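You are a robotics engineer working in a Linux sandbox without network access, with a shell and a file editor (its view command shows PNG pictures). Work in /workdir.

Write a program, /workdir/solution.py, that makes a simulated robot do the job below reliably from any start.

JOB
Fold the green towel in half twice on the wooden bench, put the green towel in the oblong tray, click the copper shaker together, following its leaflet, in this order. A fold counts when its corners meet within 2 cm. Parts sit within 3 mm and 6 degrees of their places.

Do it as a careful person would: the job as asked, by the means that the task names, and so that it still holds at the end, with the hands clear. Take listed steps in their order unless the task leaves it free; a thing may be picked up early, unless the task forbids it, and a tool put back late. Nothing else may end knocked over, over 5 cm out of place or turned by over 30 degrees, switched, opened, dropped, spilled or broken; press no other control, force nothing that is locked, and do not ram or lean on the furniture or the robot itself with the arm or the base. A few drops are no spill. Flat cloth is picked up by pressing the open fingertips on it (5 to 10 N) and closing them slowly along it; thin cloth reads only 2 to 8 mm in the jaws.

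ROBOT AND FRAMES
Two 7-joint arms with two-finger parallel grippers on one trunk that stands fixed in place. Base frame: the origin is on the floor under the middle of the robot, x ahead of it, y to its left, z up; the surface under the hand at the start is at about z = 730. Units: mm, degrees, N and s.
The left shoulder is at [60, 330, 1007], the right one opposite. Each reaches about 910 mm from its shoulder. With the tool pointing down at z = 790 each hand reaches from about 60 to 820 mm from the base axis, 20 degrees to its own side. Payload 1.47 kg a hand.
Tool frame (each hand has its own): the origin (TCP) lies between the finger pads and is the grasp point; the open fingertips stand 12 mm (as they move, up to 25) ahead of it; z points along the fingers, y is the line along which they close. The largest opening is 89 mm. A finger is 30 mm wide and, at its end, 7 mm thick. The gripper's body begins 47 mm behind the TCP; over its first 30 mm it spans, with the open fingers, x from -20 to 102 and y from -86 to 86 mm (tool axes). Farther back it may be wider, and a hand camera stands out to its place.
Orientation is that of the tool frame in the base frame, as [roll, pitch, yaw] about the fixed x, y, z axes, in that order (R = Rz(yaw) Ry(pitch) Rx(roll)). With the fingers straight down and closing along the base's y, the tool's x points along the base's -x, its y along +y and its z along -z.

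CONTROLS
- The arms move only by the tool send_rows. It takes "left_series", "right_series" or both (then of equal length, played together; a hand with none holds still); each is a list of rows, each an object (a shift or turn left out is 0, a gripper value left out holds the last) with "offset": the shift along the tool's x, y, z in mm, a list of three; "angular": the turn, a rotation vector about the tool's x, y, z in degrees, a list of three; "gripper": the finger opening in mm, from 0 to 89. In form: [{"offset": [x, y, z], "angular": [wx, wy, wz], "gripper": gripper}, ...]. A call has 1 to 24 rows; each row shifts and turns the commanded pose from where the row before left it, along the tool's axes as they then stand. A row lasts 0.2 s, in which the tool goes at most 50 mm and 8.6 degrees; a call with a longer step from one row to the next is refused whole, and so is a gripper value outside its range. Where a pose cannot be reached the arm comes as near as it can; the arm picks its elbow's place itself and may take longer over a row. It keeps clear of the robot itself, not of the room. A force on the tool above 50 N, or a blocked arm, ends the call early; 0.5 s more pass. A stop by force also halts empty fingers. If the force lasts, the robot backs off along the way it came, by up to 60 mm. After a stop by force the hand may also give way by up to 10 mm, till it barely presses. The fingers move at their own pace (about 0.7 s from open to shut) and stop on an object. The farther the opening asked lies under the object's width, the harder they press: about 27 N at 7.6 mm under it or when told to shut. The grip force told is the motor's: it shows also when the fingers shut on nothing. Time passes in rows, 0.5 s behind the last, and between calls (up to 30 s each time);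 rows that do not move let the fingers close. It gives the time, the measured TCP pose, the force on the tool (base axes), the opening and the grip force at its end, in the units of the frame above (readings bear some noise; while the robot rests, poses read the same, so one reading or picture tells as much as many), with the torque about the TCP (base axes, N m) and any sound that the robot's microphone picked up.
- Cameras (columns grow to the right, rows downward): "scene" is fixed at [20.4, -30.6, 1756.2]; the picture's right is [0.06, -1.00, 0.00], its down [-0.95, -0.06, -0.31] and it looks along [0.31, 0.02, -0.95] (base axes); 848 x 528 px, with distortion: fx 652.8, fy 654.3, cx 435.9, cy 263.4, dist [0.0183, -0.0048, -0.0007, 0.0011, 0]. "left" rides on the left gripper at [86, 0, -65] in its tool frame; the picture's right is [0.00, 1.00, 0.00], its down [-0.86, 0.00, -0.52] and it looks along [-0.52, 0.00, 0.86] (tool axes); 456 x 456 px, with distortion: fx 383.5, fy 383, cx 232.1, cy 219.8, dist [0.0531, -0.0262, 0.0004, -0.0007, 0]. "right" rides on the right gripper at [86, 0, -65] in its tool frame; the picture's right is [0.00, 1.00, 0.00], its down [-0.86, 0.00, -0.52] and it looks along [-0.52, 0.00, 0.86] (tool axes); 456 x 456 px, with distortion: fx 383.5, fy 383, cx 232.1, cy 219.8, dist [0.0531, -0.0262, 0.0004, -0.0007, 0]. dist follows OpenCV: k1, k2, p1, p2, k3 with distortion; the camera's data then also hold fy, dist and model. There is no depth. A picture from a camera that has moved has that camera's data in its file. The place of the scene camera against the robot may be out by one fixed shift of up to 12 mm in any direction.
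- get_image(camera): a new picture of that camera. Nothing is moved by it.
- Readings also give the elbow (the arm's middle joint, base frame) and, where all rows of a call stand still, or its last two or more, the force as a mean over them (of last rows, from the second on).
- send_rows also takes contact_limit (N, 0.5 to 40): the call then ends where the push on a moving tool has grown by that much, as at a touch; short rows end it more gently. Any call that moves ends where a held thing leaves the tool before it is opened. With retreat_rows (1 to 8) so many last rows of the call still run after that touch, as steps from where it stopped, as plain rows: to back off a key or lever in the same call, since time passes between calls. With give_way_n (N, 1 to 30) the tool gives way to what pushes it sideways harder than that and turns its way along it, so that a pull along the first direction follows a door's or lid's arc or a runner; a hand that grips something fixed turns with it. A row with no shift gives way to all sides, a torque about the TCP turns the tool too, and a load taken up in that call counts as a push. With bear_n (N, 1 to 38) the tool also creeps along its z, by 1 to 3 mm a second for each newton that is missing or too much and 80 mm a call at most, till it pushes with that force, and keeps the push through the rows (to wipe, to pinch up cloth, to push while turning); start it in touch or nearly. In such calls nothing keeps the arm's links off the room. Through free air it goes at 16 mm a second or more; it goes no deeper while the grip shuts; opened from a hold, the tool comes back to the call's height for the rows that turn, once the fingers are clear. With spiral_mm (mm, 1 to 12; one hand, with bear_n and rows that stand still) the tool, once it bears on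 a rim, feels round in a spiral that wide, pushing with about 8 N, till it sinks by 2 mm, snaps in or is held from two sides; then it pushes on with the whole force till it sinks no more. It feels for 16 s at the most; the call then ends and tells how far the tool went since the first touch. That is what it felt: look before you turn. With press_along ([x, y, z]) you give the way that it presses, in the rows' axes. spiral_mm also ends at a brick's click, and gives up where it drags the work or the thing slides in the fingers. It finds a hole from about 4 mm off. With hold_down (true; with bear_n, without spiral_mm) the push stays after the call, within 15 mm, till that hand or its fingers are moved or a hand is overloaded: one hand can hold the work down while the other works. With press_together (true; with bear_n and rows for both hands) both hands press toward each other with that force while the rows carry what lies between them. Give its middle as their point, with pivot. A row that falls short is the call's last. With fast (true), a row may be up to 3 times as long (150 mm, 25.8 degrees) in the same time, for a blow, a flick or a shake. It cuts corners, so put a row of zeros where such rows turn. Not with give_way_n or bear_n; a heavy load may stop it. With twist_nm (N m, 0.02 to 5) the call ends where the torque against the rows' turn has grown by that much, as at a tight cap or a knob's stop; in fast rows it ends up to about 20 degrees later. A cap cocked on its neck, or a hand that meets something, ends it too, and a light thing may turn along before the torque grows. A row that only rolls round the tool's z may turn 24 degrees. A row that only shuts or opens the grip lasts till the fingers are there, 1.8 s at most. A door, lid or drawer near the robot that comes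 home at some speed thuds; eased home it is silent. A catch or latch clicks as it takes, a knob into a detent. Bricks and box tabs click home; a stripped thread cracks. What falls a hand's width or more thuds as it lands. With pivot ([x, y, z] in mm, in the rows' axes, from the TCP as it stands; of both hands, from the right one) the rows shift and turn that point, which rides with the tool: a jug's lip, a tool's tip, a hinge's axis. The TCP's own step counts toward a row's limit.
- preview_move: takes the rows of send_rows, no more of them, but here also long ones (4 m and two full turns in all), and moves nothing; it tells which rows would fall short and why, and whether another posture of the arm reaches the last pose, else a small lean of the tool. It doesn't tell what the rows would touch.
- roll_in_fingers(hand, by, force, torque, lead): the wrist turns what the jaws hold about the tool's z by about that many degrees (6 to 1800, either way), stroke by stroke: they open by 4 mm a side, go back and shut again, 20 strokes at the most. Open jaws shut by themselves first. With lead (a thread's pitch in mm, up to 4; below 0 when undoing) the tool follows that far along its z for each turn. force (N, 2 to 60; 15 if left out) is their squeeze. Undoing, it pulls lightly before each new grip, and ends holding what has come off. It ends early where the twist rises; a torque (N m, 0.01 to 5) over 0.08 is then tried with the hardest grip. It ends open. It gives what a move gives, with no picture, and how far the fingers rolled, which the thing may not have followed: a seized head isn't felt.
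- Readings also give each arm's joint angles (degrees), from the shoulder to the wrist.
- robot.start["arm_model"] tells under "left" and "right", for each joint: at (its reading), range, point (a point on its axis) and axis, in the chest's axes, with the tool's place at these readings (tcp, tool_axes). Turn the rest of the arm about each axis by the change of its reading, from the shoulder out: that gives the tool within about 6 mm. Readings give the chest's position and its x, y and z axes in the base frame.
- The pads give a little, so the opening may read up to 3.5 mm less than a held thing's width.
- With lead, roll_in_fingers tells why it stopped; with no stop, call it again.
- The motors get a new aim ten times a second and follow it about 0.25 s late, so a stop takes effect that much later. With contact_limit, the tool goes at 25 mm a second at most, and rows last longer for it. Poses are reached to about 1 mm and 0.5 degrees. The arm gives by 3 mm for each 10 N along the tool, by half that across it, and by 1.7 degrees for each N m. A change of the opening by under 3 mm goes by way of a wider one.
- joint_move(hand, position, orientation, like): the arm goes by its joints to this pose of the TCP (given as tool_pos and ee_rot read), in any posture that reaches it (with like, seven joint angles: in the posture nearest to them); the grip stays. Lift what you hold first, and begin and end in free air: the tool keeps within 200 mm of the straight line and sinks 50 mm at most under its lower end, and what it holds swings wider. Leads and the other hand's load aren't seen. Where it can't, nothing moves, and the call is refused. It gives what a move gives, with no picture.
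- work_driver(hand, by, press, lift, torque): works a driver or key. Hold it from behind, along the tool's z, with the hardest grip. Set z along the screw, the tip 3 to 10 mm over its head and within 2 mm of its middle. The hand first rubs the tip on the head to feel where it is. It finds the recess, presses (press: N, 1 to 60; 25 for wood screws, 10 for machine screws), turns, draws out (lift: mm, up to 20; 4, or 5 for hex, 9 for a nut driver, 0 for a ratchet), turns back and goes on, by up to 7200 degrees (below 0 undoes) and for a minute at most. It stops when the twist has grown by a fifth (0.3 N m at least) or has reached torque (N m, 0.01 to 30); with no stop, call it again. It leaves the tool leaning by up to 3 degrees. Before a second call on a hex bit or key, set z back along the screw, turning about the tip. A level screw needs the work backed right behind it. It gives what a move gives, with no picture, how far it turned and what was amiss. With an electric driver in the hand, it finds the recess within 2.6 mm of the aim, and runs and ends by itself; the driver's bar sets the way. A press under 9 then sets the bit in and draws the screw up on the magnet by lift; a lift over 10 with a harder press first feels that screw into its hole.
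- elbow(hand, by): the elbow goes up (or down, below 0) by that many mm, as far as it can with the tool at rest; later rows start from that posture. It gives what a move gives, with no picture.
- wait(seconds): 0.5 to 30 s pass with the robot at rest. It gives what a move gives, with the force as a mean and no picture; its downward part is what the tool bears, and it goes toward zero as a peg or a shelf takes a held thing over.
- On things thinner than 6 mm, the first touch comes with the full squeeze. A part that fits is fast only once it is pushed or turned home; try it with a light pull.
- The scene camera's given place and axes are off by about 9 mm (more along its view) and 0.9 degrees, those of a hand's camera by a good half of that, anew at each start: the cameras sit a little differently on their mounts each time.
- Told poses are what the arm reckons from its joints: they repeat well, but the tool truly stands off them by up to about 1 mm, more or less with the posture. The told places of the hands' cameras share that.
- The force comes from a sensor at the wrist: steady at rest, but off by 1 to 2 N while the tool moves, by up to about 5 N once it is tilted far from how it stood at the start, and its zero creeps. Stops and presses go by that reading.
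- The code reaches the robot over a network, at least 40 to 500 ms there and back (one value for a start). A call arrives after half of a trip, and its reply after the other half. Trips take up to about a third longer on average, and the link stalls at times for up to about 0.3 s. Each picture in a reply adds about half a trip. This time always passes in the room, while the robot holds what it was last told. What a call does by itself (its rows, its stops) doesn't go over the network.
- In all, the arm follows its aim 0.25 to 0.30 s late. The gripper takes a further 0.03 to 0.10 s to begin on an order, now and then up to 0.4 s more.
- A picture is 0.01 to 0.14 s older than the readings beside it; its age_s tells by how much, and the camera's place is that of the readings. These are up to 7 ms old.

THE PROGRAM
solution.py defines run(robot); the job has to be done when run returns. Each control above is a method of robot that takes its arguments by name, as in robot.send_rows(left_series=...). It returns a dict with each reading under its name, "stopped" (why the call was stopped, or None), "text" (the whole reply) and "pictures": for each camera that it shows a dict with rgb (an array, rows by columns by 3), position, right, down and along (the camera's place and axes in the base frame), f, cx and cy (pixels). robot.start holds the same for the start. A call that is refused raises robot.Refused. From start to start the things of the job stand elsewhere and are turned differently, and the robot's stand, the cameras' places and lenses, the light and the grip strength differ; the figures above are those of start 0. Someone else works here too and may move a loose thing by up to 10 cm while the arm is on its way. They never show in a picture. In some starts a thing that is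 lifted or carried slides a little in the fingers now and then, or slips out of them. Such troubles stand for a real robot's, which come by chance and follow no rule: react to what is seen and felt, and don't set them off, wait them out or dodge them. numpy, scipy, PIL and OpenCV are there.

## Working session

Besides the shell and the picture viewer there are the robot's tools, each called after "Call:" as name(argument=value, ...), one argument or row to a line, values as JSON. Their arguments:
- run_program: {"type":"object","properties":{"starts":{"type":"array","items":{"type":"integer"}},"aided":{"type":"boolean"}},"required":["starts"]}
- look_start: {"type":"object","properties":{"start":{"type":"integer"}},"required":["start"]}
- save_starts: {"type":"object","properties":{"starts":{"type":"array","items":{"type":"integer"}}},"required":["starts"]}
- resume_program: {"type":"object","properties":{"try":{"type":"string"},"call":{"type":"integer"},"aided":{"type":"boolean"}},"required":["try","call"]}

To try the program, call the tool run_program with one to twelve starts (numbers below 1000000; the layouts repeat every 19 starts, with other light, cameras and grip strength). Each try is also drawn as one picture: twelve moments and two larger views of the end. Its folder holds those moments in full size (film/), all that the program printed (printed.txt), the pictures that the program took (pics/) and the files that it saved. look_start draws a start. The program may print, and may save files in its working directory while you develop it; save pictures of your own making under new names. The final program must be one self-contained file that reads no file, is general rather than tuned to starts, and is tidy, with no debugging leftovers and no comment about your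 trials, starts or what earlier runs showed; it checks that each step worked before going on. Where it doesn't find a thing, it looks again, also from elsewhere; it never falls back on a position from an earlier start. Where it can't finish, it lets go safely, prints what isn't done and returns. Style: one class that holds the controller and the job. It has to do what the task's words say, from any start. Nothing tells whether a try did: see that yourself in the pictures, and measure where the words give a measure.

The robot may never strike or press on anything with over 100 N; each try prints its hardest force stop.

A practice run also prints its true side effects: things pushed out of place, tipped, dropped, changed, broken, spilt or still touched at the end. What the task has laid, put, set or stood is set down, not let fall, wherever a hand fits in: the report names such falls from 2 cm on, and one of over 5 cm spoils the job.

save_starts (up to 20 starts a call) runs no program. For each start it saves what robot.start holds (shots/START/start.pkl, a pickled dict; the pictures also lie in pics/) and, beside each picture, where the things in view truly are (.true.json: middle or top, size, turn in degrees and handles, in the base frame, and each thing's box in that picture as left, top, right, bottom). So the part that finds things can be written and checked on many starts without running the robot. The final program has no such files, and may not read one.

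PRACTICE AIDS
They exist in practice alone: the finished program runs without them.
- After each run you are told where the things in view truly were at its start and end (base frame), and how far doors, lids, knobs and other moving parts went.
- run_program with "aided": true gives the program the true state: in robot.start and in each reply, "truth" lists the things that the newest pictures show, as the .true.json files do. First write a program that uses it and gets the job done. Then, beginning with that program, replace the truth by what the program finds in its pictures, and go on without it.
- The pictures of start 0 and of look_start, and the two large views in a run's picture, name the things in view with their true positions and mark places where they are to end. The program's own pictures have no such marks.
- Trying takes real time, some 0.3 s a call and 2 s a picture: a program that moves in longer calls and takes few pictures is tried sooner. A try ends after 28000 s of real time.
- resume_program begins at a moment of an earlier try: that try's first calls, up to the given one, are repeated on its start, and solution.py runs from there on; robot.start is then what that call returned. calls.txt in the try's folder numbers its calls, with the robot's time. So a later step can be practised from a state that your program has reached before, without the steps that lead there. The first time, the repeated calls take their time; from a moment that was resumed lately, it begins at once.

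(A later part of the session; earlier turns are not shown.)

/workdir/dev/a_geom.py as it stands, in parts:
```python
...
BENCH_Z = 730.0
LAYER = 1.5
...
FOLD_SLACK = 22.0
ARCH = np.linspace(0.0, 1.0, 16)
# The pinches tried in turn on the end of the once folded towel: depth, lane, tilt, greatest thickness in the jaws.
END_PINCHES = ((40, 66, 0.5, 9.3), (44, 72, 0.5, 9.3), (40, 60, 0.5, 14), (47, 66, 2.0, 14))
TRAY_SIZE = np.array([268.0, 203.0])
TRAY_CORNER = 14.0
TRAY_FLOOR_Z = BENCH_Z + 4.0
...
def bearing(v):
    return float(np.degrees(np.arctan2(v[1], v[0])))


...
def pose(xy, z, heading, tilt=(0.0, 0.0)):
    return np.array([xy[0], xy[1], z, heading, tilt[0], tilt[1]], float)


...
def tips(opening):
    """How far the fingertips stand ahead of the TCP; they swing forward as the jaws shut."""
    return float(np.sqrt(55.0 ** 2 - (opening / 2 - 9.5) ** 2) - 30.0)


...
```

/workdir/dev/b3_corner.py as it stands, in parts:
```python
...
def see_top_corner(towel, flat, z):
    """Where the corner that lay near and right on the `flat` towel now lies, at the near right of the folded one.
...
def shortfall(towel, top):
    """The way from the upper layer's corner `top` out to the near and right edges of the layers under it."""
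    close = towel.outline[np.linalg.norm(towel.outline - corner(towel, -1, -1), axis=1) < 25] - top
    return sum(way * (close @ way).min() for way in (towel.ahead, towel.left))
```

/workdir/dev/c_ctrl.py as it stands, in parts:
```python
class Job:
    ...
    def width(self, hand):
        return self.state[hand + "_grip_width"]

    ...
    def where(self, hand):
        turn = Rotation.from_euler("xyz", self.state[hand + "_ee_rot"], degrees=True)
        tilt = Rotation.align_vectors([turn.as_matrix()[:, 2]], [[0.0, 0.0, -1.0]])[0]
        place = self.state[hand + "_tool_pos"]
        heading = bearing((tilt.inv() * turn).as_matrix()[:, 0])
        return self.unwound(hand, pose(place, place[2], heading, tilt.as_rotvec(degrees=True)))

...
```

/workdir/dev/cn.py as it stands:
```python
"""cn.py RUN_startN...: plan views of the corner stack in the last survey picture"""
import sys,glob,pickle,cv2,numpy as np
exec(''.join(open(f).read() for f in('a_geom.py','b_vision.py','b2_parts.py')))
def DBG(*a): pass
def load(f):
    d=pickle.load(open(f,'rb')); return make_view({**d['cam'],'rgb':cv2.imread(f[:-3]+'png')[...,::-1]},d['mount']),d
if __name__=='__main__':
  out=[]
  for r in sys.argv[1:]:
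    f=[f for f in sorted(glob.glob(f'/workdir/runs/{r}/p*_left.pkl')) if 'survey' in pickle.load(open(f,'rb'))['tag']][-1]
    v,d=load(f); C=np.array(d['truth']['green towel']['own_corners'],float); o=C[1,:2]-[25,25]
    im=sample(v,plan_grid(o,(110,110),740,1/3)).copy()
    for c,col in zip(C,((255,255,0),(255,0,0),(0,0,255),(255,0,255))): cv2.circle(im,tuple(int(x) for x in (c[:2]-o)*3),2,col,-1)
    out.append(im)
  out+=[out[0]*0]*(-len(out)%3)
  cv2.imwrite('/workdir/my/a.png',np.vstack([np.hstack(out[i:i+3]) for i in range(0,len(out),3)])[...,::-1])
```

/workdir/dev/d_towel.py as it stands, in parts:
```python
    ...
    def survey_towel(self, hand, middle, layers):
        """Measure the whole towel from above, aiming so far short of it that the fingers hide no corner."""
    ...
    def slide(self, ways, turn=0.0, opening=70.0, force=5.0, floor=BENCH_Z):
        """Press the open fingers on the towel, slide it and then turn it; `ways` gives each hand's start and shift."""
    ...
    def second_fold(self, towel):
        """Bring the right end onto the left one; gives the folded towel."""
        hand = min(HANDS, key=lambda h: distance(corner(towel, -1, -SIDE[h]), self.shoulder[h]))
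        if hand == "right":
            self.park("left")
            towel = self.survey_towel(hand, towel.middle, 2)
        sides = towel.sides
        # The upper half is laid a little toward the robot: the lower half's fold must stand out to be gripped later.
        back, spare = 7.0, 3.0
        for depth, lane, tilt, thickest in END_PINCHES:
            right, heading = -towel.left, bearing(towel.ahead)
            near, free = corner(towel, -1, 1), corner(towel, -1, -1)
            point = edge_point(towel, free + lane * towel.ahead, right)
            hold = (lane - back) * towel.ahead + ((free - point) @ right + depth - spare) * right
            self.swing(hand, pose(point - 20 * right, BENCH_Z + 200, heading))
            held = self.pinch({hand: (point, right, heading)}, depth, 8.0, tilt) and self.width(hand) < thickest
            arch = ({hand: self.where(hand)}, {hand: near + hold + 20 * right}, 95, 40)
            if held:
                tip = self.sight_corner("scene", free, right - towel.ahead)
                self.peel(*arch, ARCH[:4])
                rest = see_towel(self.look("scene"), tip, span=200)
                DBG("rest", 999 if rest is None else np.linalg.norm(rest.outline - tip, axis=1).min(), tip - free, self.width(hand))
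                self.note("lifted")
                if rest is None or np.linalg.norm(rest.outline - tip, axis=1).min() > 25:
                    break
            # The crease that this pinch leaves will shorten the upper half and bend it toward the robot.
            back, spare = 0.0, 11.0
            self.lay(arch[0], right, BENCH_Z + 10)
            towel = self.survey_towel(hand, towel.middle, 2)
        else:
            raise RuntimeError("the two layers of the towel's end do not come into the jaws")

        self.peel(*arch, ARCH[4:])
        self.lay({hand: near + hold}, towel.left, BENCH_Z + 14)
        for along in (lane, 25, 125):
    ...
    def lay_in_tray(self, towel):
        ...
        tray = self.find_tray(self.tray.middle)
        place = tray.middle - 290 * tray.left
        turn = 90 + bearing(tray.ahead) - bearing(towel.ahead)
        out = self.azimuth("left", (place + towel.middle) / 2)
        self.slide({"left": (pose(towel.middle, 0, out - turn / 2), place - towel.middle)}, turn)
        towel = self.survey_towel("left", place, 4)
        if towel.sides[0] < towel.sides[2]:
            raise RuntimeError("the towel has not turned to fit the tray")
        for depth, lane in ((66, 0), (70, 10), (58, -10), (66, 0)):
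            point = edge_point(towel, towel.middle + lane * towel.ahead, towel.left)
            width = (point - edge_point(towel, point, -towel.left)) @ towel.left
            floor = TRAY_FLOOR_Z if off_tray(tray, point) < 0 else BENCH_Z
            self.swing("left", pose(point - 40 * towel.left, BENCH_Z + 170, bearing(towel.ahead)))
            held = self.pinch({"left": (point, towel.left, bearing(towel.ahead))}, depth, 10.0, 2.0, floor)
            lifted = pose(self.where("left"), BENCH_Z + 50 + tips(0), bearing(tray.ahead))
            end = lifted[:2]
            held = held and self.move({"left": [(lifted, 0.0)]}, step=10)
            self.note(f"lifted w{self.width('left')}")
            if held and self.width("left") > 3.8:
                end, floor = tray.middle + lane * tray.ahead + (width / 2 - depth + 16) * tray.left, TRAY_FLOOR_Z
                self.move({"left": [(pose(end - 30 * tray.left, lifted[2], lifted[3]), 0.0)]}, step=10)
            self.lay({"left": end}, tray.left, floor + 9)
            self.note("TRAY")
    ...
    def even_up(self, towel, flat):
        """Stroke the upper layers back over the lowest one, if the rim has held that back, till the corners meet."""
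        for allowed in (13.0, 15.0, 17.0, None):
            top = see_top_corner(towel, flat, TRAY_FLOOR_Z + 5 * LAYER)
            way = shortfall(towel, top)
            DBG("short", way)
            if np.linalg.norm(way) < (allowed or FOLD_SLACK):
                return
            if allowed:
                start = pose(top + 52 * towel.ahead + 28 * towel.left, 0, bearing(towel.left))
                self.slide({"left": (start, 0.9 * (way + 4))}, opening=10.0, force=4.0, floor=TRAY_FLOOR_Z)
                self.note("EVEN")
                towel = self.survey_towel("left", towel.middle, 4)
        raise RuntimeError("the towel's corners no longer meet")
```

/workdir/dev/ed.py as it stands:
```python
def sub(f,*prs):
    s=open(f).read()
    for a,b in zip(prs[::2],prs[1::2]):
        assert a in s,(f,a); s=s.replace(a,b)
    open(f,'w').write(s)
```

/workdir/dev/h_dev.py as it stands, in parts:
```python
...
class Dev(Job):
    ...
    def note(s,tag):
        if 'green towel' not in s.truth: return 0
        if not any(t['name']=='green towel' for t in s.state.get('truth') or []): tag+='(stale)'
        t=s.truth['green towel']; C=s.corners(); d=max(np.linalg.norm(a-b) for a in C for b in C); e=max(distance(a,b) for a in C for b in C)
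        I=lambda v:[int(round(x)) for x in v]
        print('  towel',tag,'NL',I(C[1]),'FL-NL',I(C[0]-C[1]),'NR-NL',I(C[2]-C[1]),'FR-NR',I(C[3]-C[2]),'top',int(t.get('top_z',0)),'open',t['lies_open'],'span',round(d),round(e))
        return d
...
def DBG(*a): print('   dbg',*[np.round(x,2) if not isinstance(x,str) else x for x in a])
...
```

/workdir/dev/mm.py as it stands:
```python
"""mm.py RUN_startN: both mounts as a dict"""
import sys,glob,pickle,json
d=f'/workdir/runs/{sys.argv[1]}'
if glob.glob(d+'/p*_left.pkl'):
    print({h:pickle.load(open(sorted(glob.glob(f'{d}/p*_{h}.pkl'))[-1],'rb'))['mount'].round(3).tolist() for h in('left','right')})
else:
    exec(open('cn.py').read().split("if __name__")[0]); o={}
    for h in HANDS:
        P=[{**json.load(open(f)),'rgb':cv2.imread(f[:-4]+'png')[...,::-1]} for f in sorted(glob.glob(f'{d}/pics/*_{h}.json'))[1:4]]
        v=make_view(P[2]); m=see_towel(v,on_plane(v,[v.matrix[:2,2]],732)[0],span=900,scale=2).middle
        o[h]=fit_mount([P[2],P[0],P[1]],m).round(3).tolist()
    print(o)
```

```bash
cd /workdir/dev && cat g16.py rs.sh bd.sh m1.py b3_corner.py ev.py
```

```text
def run(robot):
    s=Dev(robot); V=s.V=VAR; s.mount.update({h:np.array(m) for h,m in V['M'].items()}); s.look('left')
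    t=s.survey_towel('left',np.array(s.truth['green towel']['centre'][:2]),4); s.note('before')
    tray=s.find_tray(t.middle+[0,290]); D,lane,h=V['D'],V['lane'],V.get('h',50); extra=16
    if V['mode']=='s2':
        out=s.azimuth('left',t.middle); s.slide({'left':(pose(t.middle,0,out-45),np.zeros(2))},90); t=s.survey_towel('left',t.middle,4); extra=35
    point=edge_point(t,t.middle+lane*t.ahead,t.left); width=(point-edge_point(t,point,-t.left))@t.left
    s.swing('left',pose(point-40*t.left,BENCH_Z+170,bearing(t.ahead)))
    s.pinch({'left':(point,t.left,bearing(t.ahead))},D,10.0,2.0)
    lifted=pose(s.where('left'),BENCH_Z+h+tips(0),bearing(tray.ahead)+V.get('yaw',0)); s.move({'left':[(lifted,0.0)]},step=10); s.note(f"lifted w{s.width('left')}")
    end=tray.middle+lane*tray.ahead+(width/2-D+extra)*tray.left
    s.move({'left':[(pose(end-30*tray.left,lifted[2],lifted[3]),0.0)]},step=10); s.note(f"dragged w{s.width('left')}"); s.look('scene')
    s.lay({'left':end},tray.left,TRAY_FLOOR_Z+9); s.note('TRAY'); s.survey_towel('left',tray.middle,4)
#!/bin/bash
# rs.sh TRY "k=v,..": show the last run's notes, then build g16 for the next resume
cd /workdir/dev; d=$(ls -d ../runs/* | tail -1); [ -f $d/log.txt ] && grep "  towel" $d/log.txt | grep -v "opened\| down\|slid" | sed 's/  towel//; s/ open [0-9.]*//' | cut -c1-140
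[ -n "$1" ] && ./bd.sh ${3:-g16.py} "dict(M=$(python3 mm.py $1),$2)"
#!/bin/bash
cd /workdir/dev; (cat a_geom.py b_vision.py b2_parts.py b3_corner.py c_ctrl.py d_towel.py e_shaker.py f_main.py ids_gen.py armgen.py h_dev.py; echo "VAR=$2"; cat $1) > ../solution.py; python3 -m py_compile ../solution.py
python3 lint.py ../solution.py
def run(robot):
    s=Dev(robot); s.V={**VAR.get('all',{}),**VAR.get(s.k,{})}; print(s.k,s.V)
    try: s.do(); print('ALL OK')
    except (RuntimeError,robot.Refused) as e: print('FAIL',e)
    s.stand_clear()


def weave(view, origin, first, second, size, z):
    """A plan of the towel's pattern, free of shading, that runs from `origin` along two directions."""
    steps = plan_grid((0, 0), size, 0.0)
    points = origin + steps[..., :1] * first + steps[..., 1:2] * second
    return chroma(sample(view, at_height(points, z)), 1.3)[0]


def see_top_corner(towel, flat, z):
    """Where the corner that lay near and right on the `flat` towel now lies, at the near right of the folded one.

    It is found by the pattern round it. As that repeats, a good match close to the outline's corner goes first.
    """
    pattern = weave(flat.view, corner(flat, -1, -1) + 4 * (flat.left + flat.ahead), flat.left, flat.ahead,
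                    (88, 44), CLOTH_Z)
    tip, matches = corner(towel, -1, -1), []
    for turn in range(-18, 19, 2):
        ahead = direction(bearing(towel.ahead) + turn)
        origin = tip - 12 * (ahead + across(ahead))
        scores = cv2.matchTemplate(weave(towel.view, origin, ahead, across(ahead), (140, 112), z), pattern,
                                   cv2.TM_CCOEFF_NORMED)
        matches += [(scores[v, u], origin + (u - 4) * ahead + (v - 4) * across(ahead))
                    for v, u in np.argwhere(scores == cv2.dilate(scores, disc(8)))]
    DBG("match", *[f"{s:.2f}{(p - tip).round().astype(int).tolist()}" for s, p in sorted(matches, key=lambda m: -m[0]) if s >= max(m[0] for m in matches if distance(m[1], p) < 20)][:3])
    close = [(score, place) for score, place in matches if score > 0.85 and distance(place, tip) < 30]
    return max(close or matches, key=lambda match: match[0])[1]


def shortfall(towel, top):
    """The way from the upper layer's corner `top` out to the near and right edges of the layers under it."""
    close = towel.outline[np.linalg.norm(towel.outline - corner(towel, -1, -1), axis=1) < 25] - top
    return sum(way * (close @ way).min() for way in (towel.ahead, towel.left))
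"""ev.py RUN..: spans at fold 1, fold 2, tray, after each nudge; widths; result"""
import re,sys,glob,numpy as np
for r in sys.argv[1:]:
  for d in sorted(glob.glob(f'/workdir/runs/{r}_*')):
    o=''
    for l in open(d+'/log.txt'):
        if 'dbg short' in l: o+=' v'+str([int(float(x)) for x in re.findall(r'-?[\d.]+',l)]).replace(' ','')
        if l.startswith(('FAIL','ALL OK')): o+=' '+l.strip()
        if not l.startswith('  towel'): continue
        t=l.split()[1]; v=[np.array(eval(x)) for x in re.findall(r'(?:NL|NR) (\[[^\]]*\])',l)]
        if t.startswith('pinched'): o+=' p'+re.search(r'w\[([^\]]*)',l)[1].replace(' ','')
        if t.startswith('freed'): o+=' freed'
        if t.startswith('FOLD1'): o+=f' F1:{max(np.linalg.norm(v[1]),np.linalg.norm(v[3])):.0f}'
        if t[:4] in('TRAY','EVEN') or t.startswith('FOLD2'): o+=f' {t[0]}:{l.split()[-2]}'+str(v[2][:2].tolist()).replace(' ','')
    print(d.split('start')[-1],o)
```

```bash
cd /workdir/dev; ./rs.sh 062_start116 "mode='lane',D=66,lane=-32,yaw=25"
```

```text
 before NL [312, 5, 731] FL-NL [-6, 0, 2] NR-NL [-2, 5, 10] FR-NR [-8, -5, -7] top 748 span 12 10
 pinched w[6.8] NL [475, -35, 731] FL-NL [0, -5, 2] NR-NL [-4, -1, 10] FR-NR [4, -9, -7] top 768 span 12 10
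 lifted w6.4 NL [478, -21, 731] FL-NL [0, -6, 2] NR-NL [-5, -1, 10] FR-NR [5, -9, -7] top 805 span 12 10
 dragged w6.4 NL [497, 274, 735] FL-NL [1, -1, 2] NR-NL [-5, 2, 10] FR-NR [4, -7, -7] top 811 span 11 8
 TRAY NL [509, 318, 735] FL-NL [1, -2, 2] NR-NL [-5, 0, 9] FR-NR [5, -7, -6] top 775 span 10 9
```

Call:
resume_program(
  try="062_start116",
  call=94,
  aided=true,
)

```text
start 116: the program ran to its end; ended at 217 s after 19 calls; force stops 0; side effects: none; picture: runs/067_start116/film.png
truly, at the start (base frame, mm): green towel middle [505.0, 29.0, 731.0], its own corners [[663.0, 244.0, 731.0], [362.0, 247.0, 731.0], [354.0, -176.0, 731.0], [654.0, -179.0, 732.0]], 100% lying open; wooden bench top [599.0, -251.0, 730.0], turned 90.0 degrees; tray top [499.0, 364.0, 734.0], turned -93.0 degrees; shaker boot middle [463.0, -249.0, 739.0], turned -140.0 degrees; shaker tin middle [456.0, -364.0, 774.0], turned 99.0 degrees; strainer middle [349.0, -268.0, 737.0], turned 23.0 degrees; shaker dome middle [591.0, -318.0, 751.0], turned -44.0 degrees; shaker cap middle [616.0, -224.0, 739.0], turned 118.0 degrees; blue box inner wall middle [478.0, -451.0, 731.0], turned to 0.0 degrees (shut 90.0, open 0.0); blue box wall top middle [478.0, -478.0, 731.0], turned to -0.0 degrees (shut 90.0, open 0.0); blue box right front ear middle [363.0, -504.0, 731.0], turned to -0.0 degrees (shut 90.0, open 0.0); blue box front wall middle [478.0, -505.0, 731.0], turned to -0.0 degrees (shut 90.0, open 0.0); shaker leaflet middle [781.0, -152.0, 863.0], turned -90.0 degrees; oblong tray middle [499.0, 364.0, 740.0], turned -93.0 degrees; brandy middle [662.0, -429.0, 739.0], turned -90.0 degrees; blue box left front ear middle [594.0, -504.0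, 731.0], turned to -0.0 degrees (shut 90.0, open 0.0)
truly, at the end (base frame, mm): green towel middle [498.0, 372.0, 742.0], its own corners [[392.0, 314.0, 737.0], [397.0, 314.0, 735.0], [405.0, 298.0, 743.0], [403.0, 294.0, 735.0]], 24% lying open; wooden bench top [599.0, -251.0, 730.0], turned 90.0 degrees; tray top [499.0, 364.0, 734.0], turned -93.0 degrees; shaker boot middle [463.0, -249.0, 739.0], turned -140.0 degrees; shaker tin middle [456.0, -364.0, 774.0], turned 99.0 degrees; strainer middle [349.0, -268.0, 737.0], turned 23.0 degrees; shaker dome middle [591.0, -318.0, 751.0], turned -44.0 degrees; shaker cap middle [616.0, -224.0, 739.0], turned 118.0 degrees; oblong tray middle [499.0, 364.0, 740.0], turned -93.0 degrees; ring handle middle [455.0, 580.0, 760.0], turned 90.0 degrees; green shot cup middle [540.0, 580.0, 758.0], turned 90.0 degrees; blue box right front ear middle [363.0, -504.0, 731.0], turned to -0.0 degrees (shut 90.0, open 0.0); yellow shot cup middle [620.0, 580.0, 758.0], turned 90.0 degrees; blue box right side middle [363.0, -616.0, 731.0], turned to 0.0 degrees (shut 90.0, open 0.0); blue box wall top middle [478.0, -478.0, 731.0], turned to -0.0 degrees (shut 90.0, open 0.0); blue box inner wall middle [478.0, -451.0, 731.0], turned to 0.0 degrees (shut 90.0, open 0.0)
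truly, parts that move: blue box inner wall turns from 90 (shut) to 0 (open) degrees: 0 at the start, 0 to 0 on the way, 0 at the end; blue box wall top turns from 90 (shut) to 0 (open) degrees: -0 at the start, -0 to -0 on the way, -0 at the end; blue box right front ear turns from 90 (shut) to 0 (open) degrees: -0 at the start, -0 to -0 on the way, -0 at the end; blue box front wall turns from 90 (shut) to 0 (open) degrees: -0 at the start, -0 to -0 on the way, -0 at the end; blue box left front ear turns from 90 (shut) to 0 (open) degrees: -0 at the start, -0 to -0 on the way, -0 at the end; blue box right side turns from 90 (shut) to 0 (open) degrees: 0 at the start, 0 to 0 on the way, 0 at the end
```

```bash
cd /workdir/dev && ./rs.sh 062_start118 "mode='lane',D=66,lane=-45,yaw=35"
```

```text
 before NL [388, 16, 731] FL-NL [-4, -2, 2] NR-NL [5, -15, 7] FR-NR [-4, -2, -7] top 751 span 17 17
 pinched w[6.9] NL [390, 16, 731] FL-NL [-3, -3, 2] NR-NL [7, -20, 5] FR-NR [-4, -1, -5] top 780 span 22 21
 lifted w4.5 NL [394, 25, 731] FL-NL [-3, -3, 2] NR-NL [6, -17, 7] FR-NR [-1, -4, -7] top 820 span 22 22
 dragged w4.5 NL [392, 306, 735] FL-NL [-4, -1, 2] NR-NL [8, -20, 5] FR-NR [-2, -4, -5] top 827 span 25 25
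 TRAY NL [397, 314, 735] FL-NL [-5, 0, 2] NR-NL [8, -16, 8] FR-NR [-2, -4, -8] top 777 span 23 23
```

Call:
resume_program(
  try="062_start118",
  call=104,
  aided=true,
)

```text
start 118: the program ran to its end; ended at 271 s after 19 calls; force stops 0; side effects: none; picture: runs/068_start118/film.png
truly, at the start (base frame, mm): green towel middle [455.0, 29.0, 731.0], its own corners [[613.0, 244.0, 731.0], [312.0, 247.0, 731.0], [304.0, -176.0, 731.0], [604.0, -179.0, 732.0]], 100% lying open; wooden bench top [549.0, -251.0, 730.0], turned 90.0 degrees; tray top [427.0, 360.0, 734.0], turned -93.0 degrees; shaker boot middle [462.0, -243.0, 739.0], turned 174.0 degrees; shaker tin middle [525.0, -385.0, 774.0], turned 73.0 degrees; strainer middle [342.0, -294.0, 737.0], turned 156.0 degrees; shaker dome middle [570.0, -266.0, 751.0], turned 119.0 degrees; shaker cap middle [361.0, -215.0, 739.0], turned -96.0 degrees; blue box inner wall middle [428.0, -451.0, 731.0], turned to 0.0 degrees (shut 90.0, open 0.0); blue box wall top middle [428.0, -478.0, 731.0], turned to -0.0 degrees (shut 90.0, open 0.0); blue box front wall middle [428.0, -505.0, 731.0], turned to -0.0 degrees (shut 90.0, open 0.0); blue box right front ear middle [313.0, -504.0, 731.0], turned to -0.0 degrees (shut 90.0, open 0.0); brandy middle [612.0, -430.0, 739.0], turned -90.0 degrees; blue box left front ear middle [544.0, -504.0, 731.0], turned to -0.0 degrees (shut 90.0, open 0.0); curacao middle [612.0, -535.0, 739.0], turned -90.0 degrees
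truly, at the end (base frame, mm): green towel middle [420.0, 367.0, 745.0], its own corners [[328.0, 303.0, 736.0], [334.0, 303.0, 735.0], [340.0, 307.0, 747.0], [329.0, 300.0, 738.0]], 20% lying open; wooden bench top [549.0, -251.0, 730.0], turned 90.0 degrees; tray top [427.0, 363.0, 734.0], turned -94.0 degrees; shaker boot middle [462.0, -243.0, 739.0], turned 174.0 degrees; shaker tin middle [525.0, -385.0, 774.0], turned 73.0 degrees; strainer middle [342.0, -294.0, 737.0], turned 156.0 degrees; shaker dome middle [570.0, -266.0, 751.0], turned 119.0 degrees; shaker cap middle [361.0, -215.0, 739.0], turned -96.0 degrees; oblong tray middle [427.0, 363.0, 740.0], turned -94.0 degrees; ring handle middle [405.0, 580.0, 760.0], turned 90.0 degrees; blue box right front ear middle [313.0, -504.0, 731.0], turned to -0.0 degrees (shut 90.0, open 0.0); green shot cup middle [490.0, 580.0, 758.0], turned 90.0 degrees; blue box wall top middle [428.0, -478.0, 731.0], turned to -0.0 degrees (shut 90.0, open 0.0); blue box inner wall middle [428.0, -451.0, 731.0], turned to 0.0 degrees (shut 90.0, open 0.0); blue box front wall middle [428.0, -505.0, 731.0], turned to -0.0 degrees (shut 90.0, open 0.0); blue box right side middle [313.0, -616.0, 731.0], turned to 0.0 degrees (shut 90.0, open 0.0)
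truly, parts that move: blue box inner wall turns from 90 (shut) to 0 (open) degrees: 0 at the start, 0 to 0 on the way, 0 at the end; blue box wall top turns from 90 (shut) to 0 (open) degrees: -0 at the start, -0 to -0 on the way, -0 at the end; blue box front wall turns from 90 (shut) to 0 (open) degrees: -0 at the start, -0 to -0 on the way, -0 at the end; blue box right front ear turns from 90 (shut) to 0 (open) degrees: -0 at the start, -0 to -0 on the way, -0 at the end; blue box left front ear turns from 90 (shut) to 0 (open) degrees: -0 at the start, -0 to -0 on the way, -0 at the end; blue box right side turns from 90 (shut) to 0 (open) degrees: 0 at the start, 0 to 0 on the way, 0 at the end
```

```bash
cd /workdir/dev && ./rs.sh; cat t15.py lp.sh
```

```text
 before NL [312, 5, 731] FL-NL [-6, 0, 2] NR-NL [-2, 5, 10] FR-NR [-8, -5, -7] top 748 span 12 10
 pinched w[8.0] NL [315, 0, 731] FL-NL [-6, 0, 2] NR-NL [-3, 3, 8] FR-NR [-7, -4, -5] top 767 span 10 10
 lifted w7.6 NL [322, 14, 731] FL-NL [-6, -1, 2] NR-NL [-2, 1, 6] FR-NR [-8, -3, -3] top 809 span 11 10
 dragged w7.6 NL [326, 297, 735] FL-NL [-7, 2, 1] NR-NL [1, 1, 6] FR-NR [-11, 0, -3] top 813 span 11 11
 TRAY NL [334, 303, 735] FL-NL [-6, 0, 1] NR-NL [6, 4, 12] FR-NR [-11, -7, -9] top 767 span 17 13
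"""t15.py RUN_startN:pic...: plan views 280 mm wide with true corners (FL yellow, NL cyan, NR blue, FR magenta)"""
import sys
exec(open('cn.py').read().split("if __name__")[0])
out=[]
for a in sys.argv[1:]:
    r,n=a.split(':'); f=glob.glob(f'/workdir/runs/{r}/p{int(n):03d}_*.pkl')[0]
    v,d=load(f); t=d['truth']['green towel']; C=np.array(t['own_corners'],float); m=np.array(t['centre'][:2])
    if t['lies_open']>.4: m=m-[0,110]
    o=m-140; k=1.2
    im=sample(v,plan_grid(o,(280,280),738,1/k)).copy()
    for c,col in zip(C,((255,255,0),(0,255,255),(0,0,255),(255,0,255))): cv2.circle(im,tuple(int(x) for x in (c[:2]-o)*k),2,col,-1)
    out.append(im)
out+=[out[0]*0]*(-len(out)%4)
cv2.imwrite('/workdir/my/a.png',np.vstack([np.hstack(out[i:i+4]) for i in range(0,len(out),4)])[...,::-1])
#!/bin/bash
# lp.sh RUN..: plan view of each run's last left picture
cd /workdir/dev; a=""; for r in "$@"; do for d in ../runs/${r}*; do f=$(ls $d/p*_left.pkl | tail -1); n=$(basename $f | cut -c2-4); a="$a $(basename $d):$((10#$n))"; done; done; python3 t15.py $a
```

```bash
cd /workdir/dev && ./lp.sh 067 068
```

```text
(no output)
```

View /workdir/my/a.png

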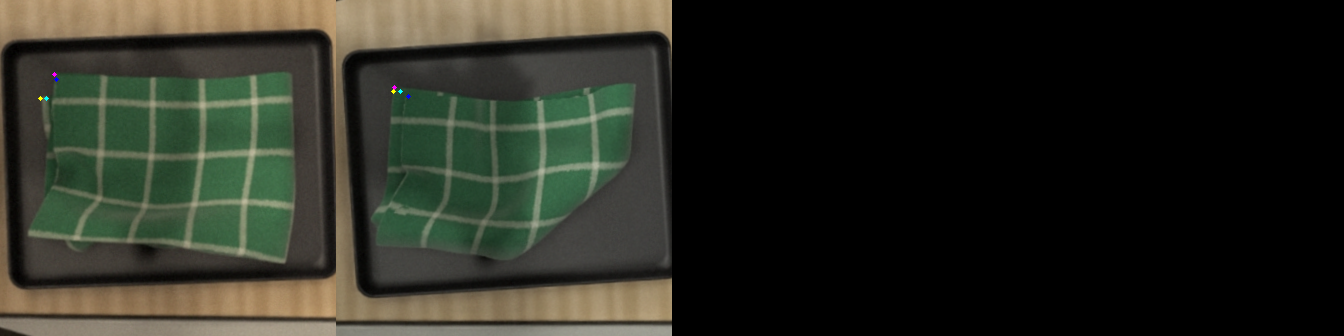

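```bash
cd /workdir/dev; python3 ev.py 057; python3 st.py 057; cat h_dev.py; cat ed.py
```

```text
22  p4.5,4.0 F1:9 p6.7 F:14[-11,-5] p6.4 T:14[5,-11] v[-7,-4] ALL OK
25  p2.9,2.9 F1:15 p6.5 F:14[-2,5] p7.9 T:13[-7,4] v[-8,-7] ALL OK
28  p4.5,2.9 F1:12 p7.7 F:10[-6,-1] p8.8 T:17[1,13] v[-5,-16] E:16[1,4] v[-5,-7] ALL OK
29  freed p2.9,3.1 F1:33 p3.6 F:46[-43,-15] p12.0 T:34[10,-32] v[-14,-3] E:31[3,-30] v[-9,-3] ALL OK
30  p3.0,3.0 F1:12 p10.0 p4.8 F:12[-1,2] p7.0 T:22[-7,19] v[-1,-39] E:26[0,-8] v[-2,-21] E:25[2,-8] v[-6,-10] ALL OK
31  p4.5,4.5 F1:8 p7.2 F:18[-16,-4] p7.7 T:11[3,-5] v[-10,-2] ALL OK
32  p2.8,2.8 F1:6 p4.8 F:12[-8,-2] p6.0 T:10[0,-6] v[-5,-3] ALL OK
33  p4.1,3.5 F1:10 p6.4 F:10[-3,-2] p11.3 T:9[1,1] v[-9,-5] ALL OK
34  p2.8,2.8 F1:9 p5.9 F:17[-9,-10] p8.4 T:9[5,-4] v[-6,-3] ALL OK
35  p4.3,3.5 F1:15 p10.9 p10.9 p10.9 F:12[1,2] p12.1 T:12[-1,0] v[-11,-6] E:14[-6,-1] v[-10,-7] ALL OK
36  p3.2,4.1 F1:10 p6.0 F:7[-3,-2] p7.1 T:17[-1,15] v[-4,-19] E:16[-2,6] v[-2,-9] ALL OK
37  p2.8,2.8 F1:12 p6.7 F:14[-6,-1] p8.4 T:11[-3,-2] v[-8,-4] ALL OK
057_22 spans [9, 14, 14, 14] NL in tray [-99 -50   5]
057_25 spans [15, 14, 14, 13] NL in tray [-94 -56   5]
057_28 spans [12, 10, 16, 17] NL in tray [-94 -77   5]
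057_29 spans [32, 46, 31, 34] NL in tray [-99 -41   5]
057_30 spans [12, 12, 25, 22] NL in tray [-84 -88   5]
057_31 spans [8, 18, 19, 11] NL in tray [-103  -62    5]
057_32 spans [6, 12, 12, 10] NL in tray [-91 -55   5]
057_33 spans [10, 10, 11, 9] NL in tray [-96 -62   5]
057_34 spans [8, 17, 17, 9] NL in tray [-96 -61   5]
057_35 spans [14, 12, 14, 12] NL in tray [-96 -59   5]
057_36 spans [10, 7, 16, 17] NL in tray [-94 -76   5]
057_37 spans [12, 14, 15, 11] NL in tray [-97 -62   5]
FOLD1 12 mean [-5.6  0.5  5.2 -2.1  7.   5.9  0.   0.   0.  12.3] sd [8.4 3.1 1.1 4.  2.9 1.6 0.  0.  0.  6.4]
FOLD2 12 mean [ -5.6   1.    1.6 -10.7   4.2   3.   -8.9  -2.8   8.2  15.5] sd [ 8.3  2.7  0.5 10.8  4.3  2.1 11.2  5.2  1.1  9.6]
pre 12 mean [-2.3 -0.8  1.6 -5.1 -6.9  2.4  1.5 -7.2  7.6 17. ] sd [ 2.7 10.4  0.5  4.4 10.5  1.9  4.   9.2  2.3  5.5]
TRAY 12 mean [-3.9  2.2  1.8 -6.7 -1.4  3.2  0.5 -0.7  7.7 14.9] sd [ 2.1 10.2  0.4  4.3 11.8  1.2  4.7 12.9  1.1  6.8]

import time, pickle
class Dev(Job):
    npic=0; ncall=0; t0=time.time()
    def __init__(s,robot):
        s.k=start_id(robot)
        if 'arm_model' not in robot.start: robot.start['arm_model']=ARM
        super().__init__(robot); s.truth={}; s.learn(robot.start)
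    def learn(s,reply):
        for t in reply.get('truth') or []: s.truth[t['name']]=t
    def tagof(s):
        import sys
        f=sys._getframe(2); n=[]
        while f and len(n)<2:
            if f.f_code.co_name not in('call','move','swing','picture','look','<listcomp>','<dictcomp>'): n.append(f.f_code.co_name)
            f=f.f_back
        return '<'.join(n)
    def call(s,control,**a):
        tag=s.tagof()
        try: reply=super().call(control,**a)
        except s.robot.Refused as e:
            print('REFUSED',tag,control,str(e)[:300]); raise
        s.learn(reply); s.ncall+=1
        if control=='get_image':
            cam=a['camera']; p=dict(reply['pictures'][cam]); s.npic+=1
            name=f'p{s.npic:03d}_{cam}'
            cv2.imwrite(name+'.png',p.pop('rgb')[...,::-1])
            pickle.dump(dict(cam=p,state={k:v for k,v in s.state.items() if k not in('pictures','truth','arm_model')},truth=dict(s.truth),tag=tag,mount=s.mount[cam]),open(name+'.pkl','wb'))
            print(f'#{s.ncall} PIC',name,tag)
        elif control!='preview_move':
            hs=[h for h in HANDS if h+'_series' in a or a.get('hand')==h]
            L=reply; I=lambda v:[int(round(x)) for x in v]
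            print(f"#{s.ncall} [{tag}] {'' if control=='send_rows' else control}{'B' if 'bear_n' in a else ''} t={L['time_s']}",' | '.join(f"{h[0]} {np.round(s.where(h)[:3],1).tolist()} {I(s.where(h)[3:])} F{L[h+'_force']} w{L[h+'_grip_width']} g{L[h+'_grasp_force']} J{I(L[h+'_joint angles'])} M{L[h+'_moment']}" for h in hs))
            ex=[l for l in L['text'].split('\n') if not l.startswith(("left_","right_","chest","time_s","left joints","right joints"))]
            if ex: print('    !!',' / '.join(ex)[:500])
        return reply
    def corners(s):
        return np.array(s.truth['green towel']['own_corners'],float) if 'green towel' in s.truth else np.zeros((4,3))
    def note(s,tag):
        if 'green towel' not in s.truth: return 0
        if not any(t['name']=='green towel' for t in s.state.get('truth') or []): tag+='(stale)'
        t=s.truth['green towel']; C=s.corners(); d=max(np.linalg.norm(a-b) for a in C for b in C); e=max(distance(a,b) for a in C for b in C)
        I=lambda v:[int(round(x)) for x in v]
        print('  towel',tag,'NL',I(C[1]),'FL-NL',I(C[0]-C[1]),'NR-NL',I(C[2]-C[1]),'FR-NR',I(C[3]-C[2]),'top',int(t.get('top_z',0)),'open',t['lies_open'],'span',round(d),round(e))
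        return d
    def pt(s,tag,*ps):
        o=[]
        for p in ps:
            t=s.truth.get(NAMES[p.name])
            if t: o.append(f"{p.name} {[int(x) for x in t['centre'][:2]+t['foot_top_z']]} t{t['tilt']}"+(f" err{(s.places[p.name]-t['centre'][:2]).round(1).tolist()}" if tag[:2] in('si','su') else ''))
        print('  parts',tag,' | '.join(o))
    V={}; dropped=()
    def bring_part(s,part,top,around,clearing):
        n=s.V.get('tip',{}).get(part.name,0)
        if n:
            if not {part.name,top.name}<=set(s.places): s.find_parts(top,around)
            pts=s.obstacles(top,part); here=s.places[part.name]; out=s.azimuth('right',here); spot=clearing+[0,-70]; az=s.azimuth('right',spot)-85
            g=max((waist_grasp(part,0,here,h,-28) for h in out+np.arange(-120,121,15)),key=lambda p:min(room(p,part.size+18,pts),20)-abs(p[3]-out)/30)
            for i in range(n):
                s.rise(['right']); s.swing('right',pose(g,950,g[3],g[4:])); r=waist_grasp(part,(91,180)[i],spot,az,(63,68)[i])
                if s.pick(part,g,False):
                    s.move({'right':[(p,None) for p in(shifted(g,z=8),pose(g,900,g[3]),pose(r,900,az),shifted(r,z=40))]},step=20); s.lower(shifted(r,z=-15),3,3)
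                s.let_go(part); s.pt('INJECT',part); g=waist_grasp(part,91,np.array(s.truth[NAMES[part.name]]['centre'][:2]),az,-21)
            s.places={}
        return super().bring_part(part,top,around,clearing)
    def drop(s,part,way):
        how=s.V.get('drop',{}).get(part.name)
        if how is None or part.name in s.dropped: return way
        s.dropped+=(part.name,); g=way[0]
        if how==0: pts=[(p,None) for p in way[:2]]+[((way[1]*2+way[2])/3,None),(way[2],89),(way[2],89)]
        else:
            a=pose(g,g[2]+110,g[3],lean(g[3],how)); pts=[(g,None),(pose(g,a[2],g[3]),None),(a,None),(a,89),(a,89)]
        s.move({'right':pts},step=20); s.move({'right':[(s.where('right'),part.size-20)]*6}); s.pt('INJECT',part)
        return [s.where('right')]
    def note_tray(s,t):
        if 'tray' in s.truth: print('  tray err',(t.middle-s.truth['tray']['top'][:2]).round(),round(bearing(t.ahead)-wrap(s.truth['tray']['yaw']+90,180)),s.truth['tray']['top'][:2])
    def bias(s,part): return s.V.get('off',0)*direction(s.k*47+PARTS.index(part)*100)
def DBG(*a): print('   dbg',*[np.round(x,2) if not isinstance(x,str) else x for x in a])
NAMES=dict(boot='shaker boot',tin='shaker tin',strainer='strainer',dome='shaker dome',cap='shaker cap')
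FF=0.8; TWIST=0
def sub(f,*prs):
    s=open(f).read()
    for a,b in zip(prs[::2],prs[1::2]):
        assert a in s,(f,a); s=s.replace(a,b)
    open(f,'w').write(s)
```

```bash
cd /workdir/dev && cp d_towel.py d_towel_062.py && python3 - <<'E'
from ed import sub
sub('d_towel.py',
'back, spare = 7.0, 3.0\n        for depth, lane, tilt, thickest in END_PINCHES:','back, spare = 4.0, 3.0\n        for depth, lane, tilt in ((40, 66, 0.5), (44, 72, 0.5), (40, 60, 0.5), (47, 66, 2.0)):',
' and self.width(hand) < thickest\n            arch','\n            arch',
'back, spare = 0.0, 11.0','back, spare = 0.0, 7.0',
'for depth, lane in ((66, 0), (70, 10), (58, -10), (66, 0)):','''# Held toward its open end, the towel keeps its layers together; the hand turns against the skewed pull.
        for depth, lane in ((66, -30), (70, -20), (58, -30), (66, 0)):''',
'lifted = pose(self.where("left"), BENCH_Z + 50 + tips(0), bearing(tray.ahead))','lifted = pose(self.where("left"), BENCH_Z + 54 + tips(0), bearing(tray.ahead) - 0.65 * lane)',
'''        for allowed in (13.0, 15.0, 17.0, None):
            top = see_top_corner(towel, flat, TRAY_FLOOR_Z + 5 * LAYER)
            way = shortfall(towel, top)
            DBG("short", way)
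            if np.linalg.norm(way) < (allowed or FOLD_SLACK):
                return
            if allowed:
                start = pose(top + 52 * towel.ahead + 28 * towel.left, 0, bearing(towel.left))
                self.slide({"left": (start, 0.9 * (way + 4))}, opening=10.0, force=4.0, floor=TRAY_FLOOR_Z)
                self.note("EVEN")
                towel = self.survey_towel("left", towel.middle, 4)
        raise RuntimeError("the towel's corners no longer meet")
''','''        for allowed in (13.0, 15.0, 17.0, np.inf):
            top = see_top_corner(towel, flat, TRAY_FLOOR_Z + 5 * LAYER)
            way = shortfall(towel, top)
            DBG("short", way)
            if -way @ towel.left < allowed:
                break
            start = pose(top + 52 * towel.ahead + 28 * towel.left, 0, bearing(towel.left))
            shift = 0.9 * (way @ towel.left + 4) * towel.left
            self.slide({"left": (start, shift)}, opening=10.0, force=4.0, floor=TRAY_FLOOR_Z)
            self.note("EVEN")
            towel = self.survey_towel("left", towel.middle, 4)
        if np.linalg.norm(way) > FOLD_SLACK:
            raise RuntimeError("the towel's corners no longer meet")
''')
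sub('a_geom.py','''# The pinches tried in turn on the end of the once folded towel: depth, lane, tilt, greatest thickness in the jaws.
END_PINCHES = ((40, 66, 0.5, 9.3), (44, 72, 0.5, 9.3), (40, 60, 0.5, 14), (47, 66, 2.0, 14))
''','')
E
./bd.sh m1.py "{'all':dict(shaker=0)}"; python3 mock.py 13 035 | tail -3
```

```text
mock calls 137
```

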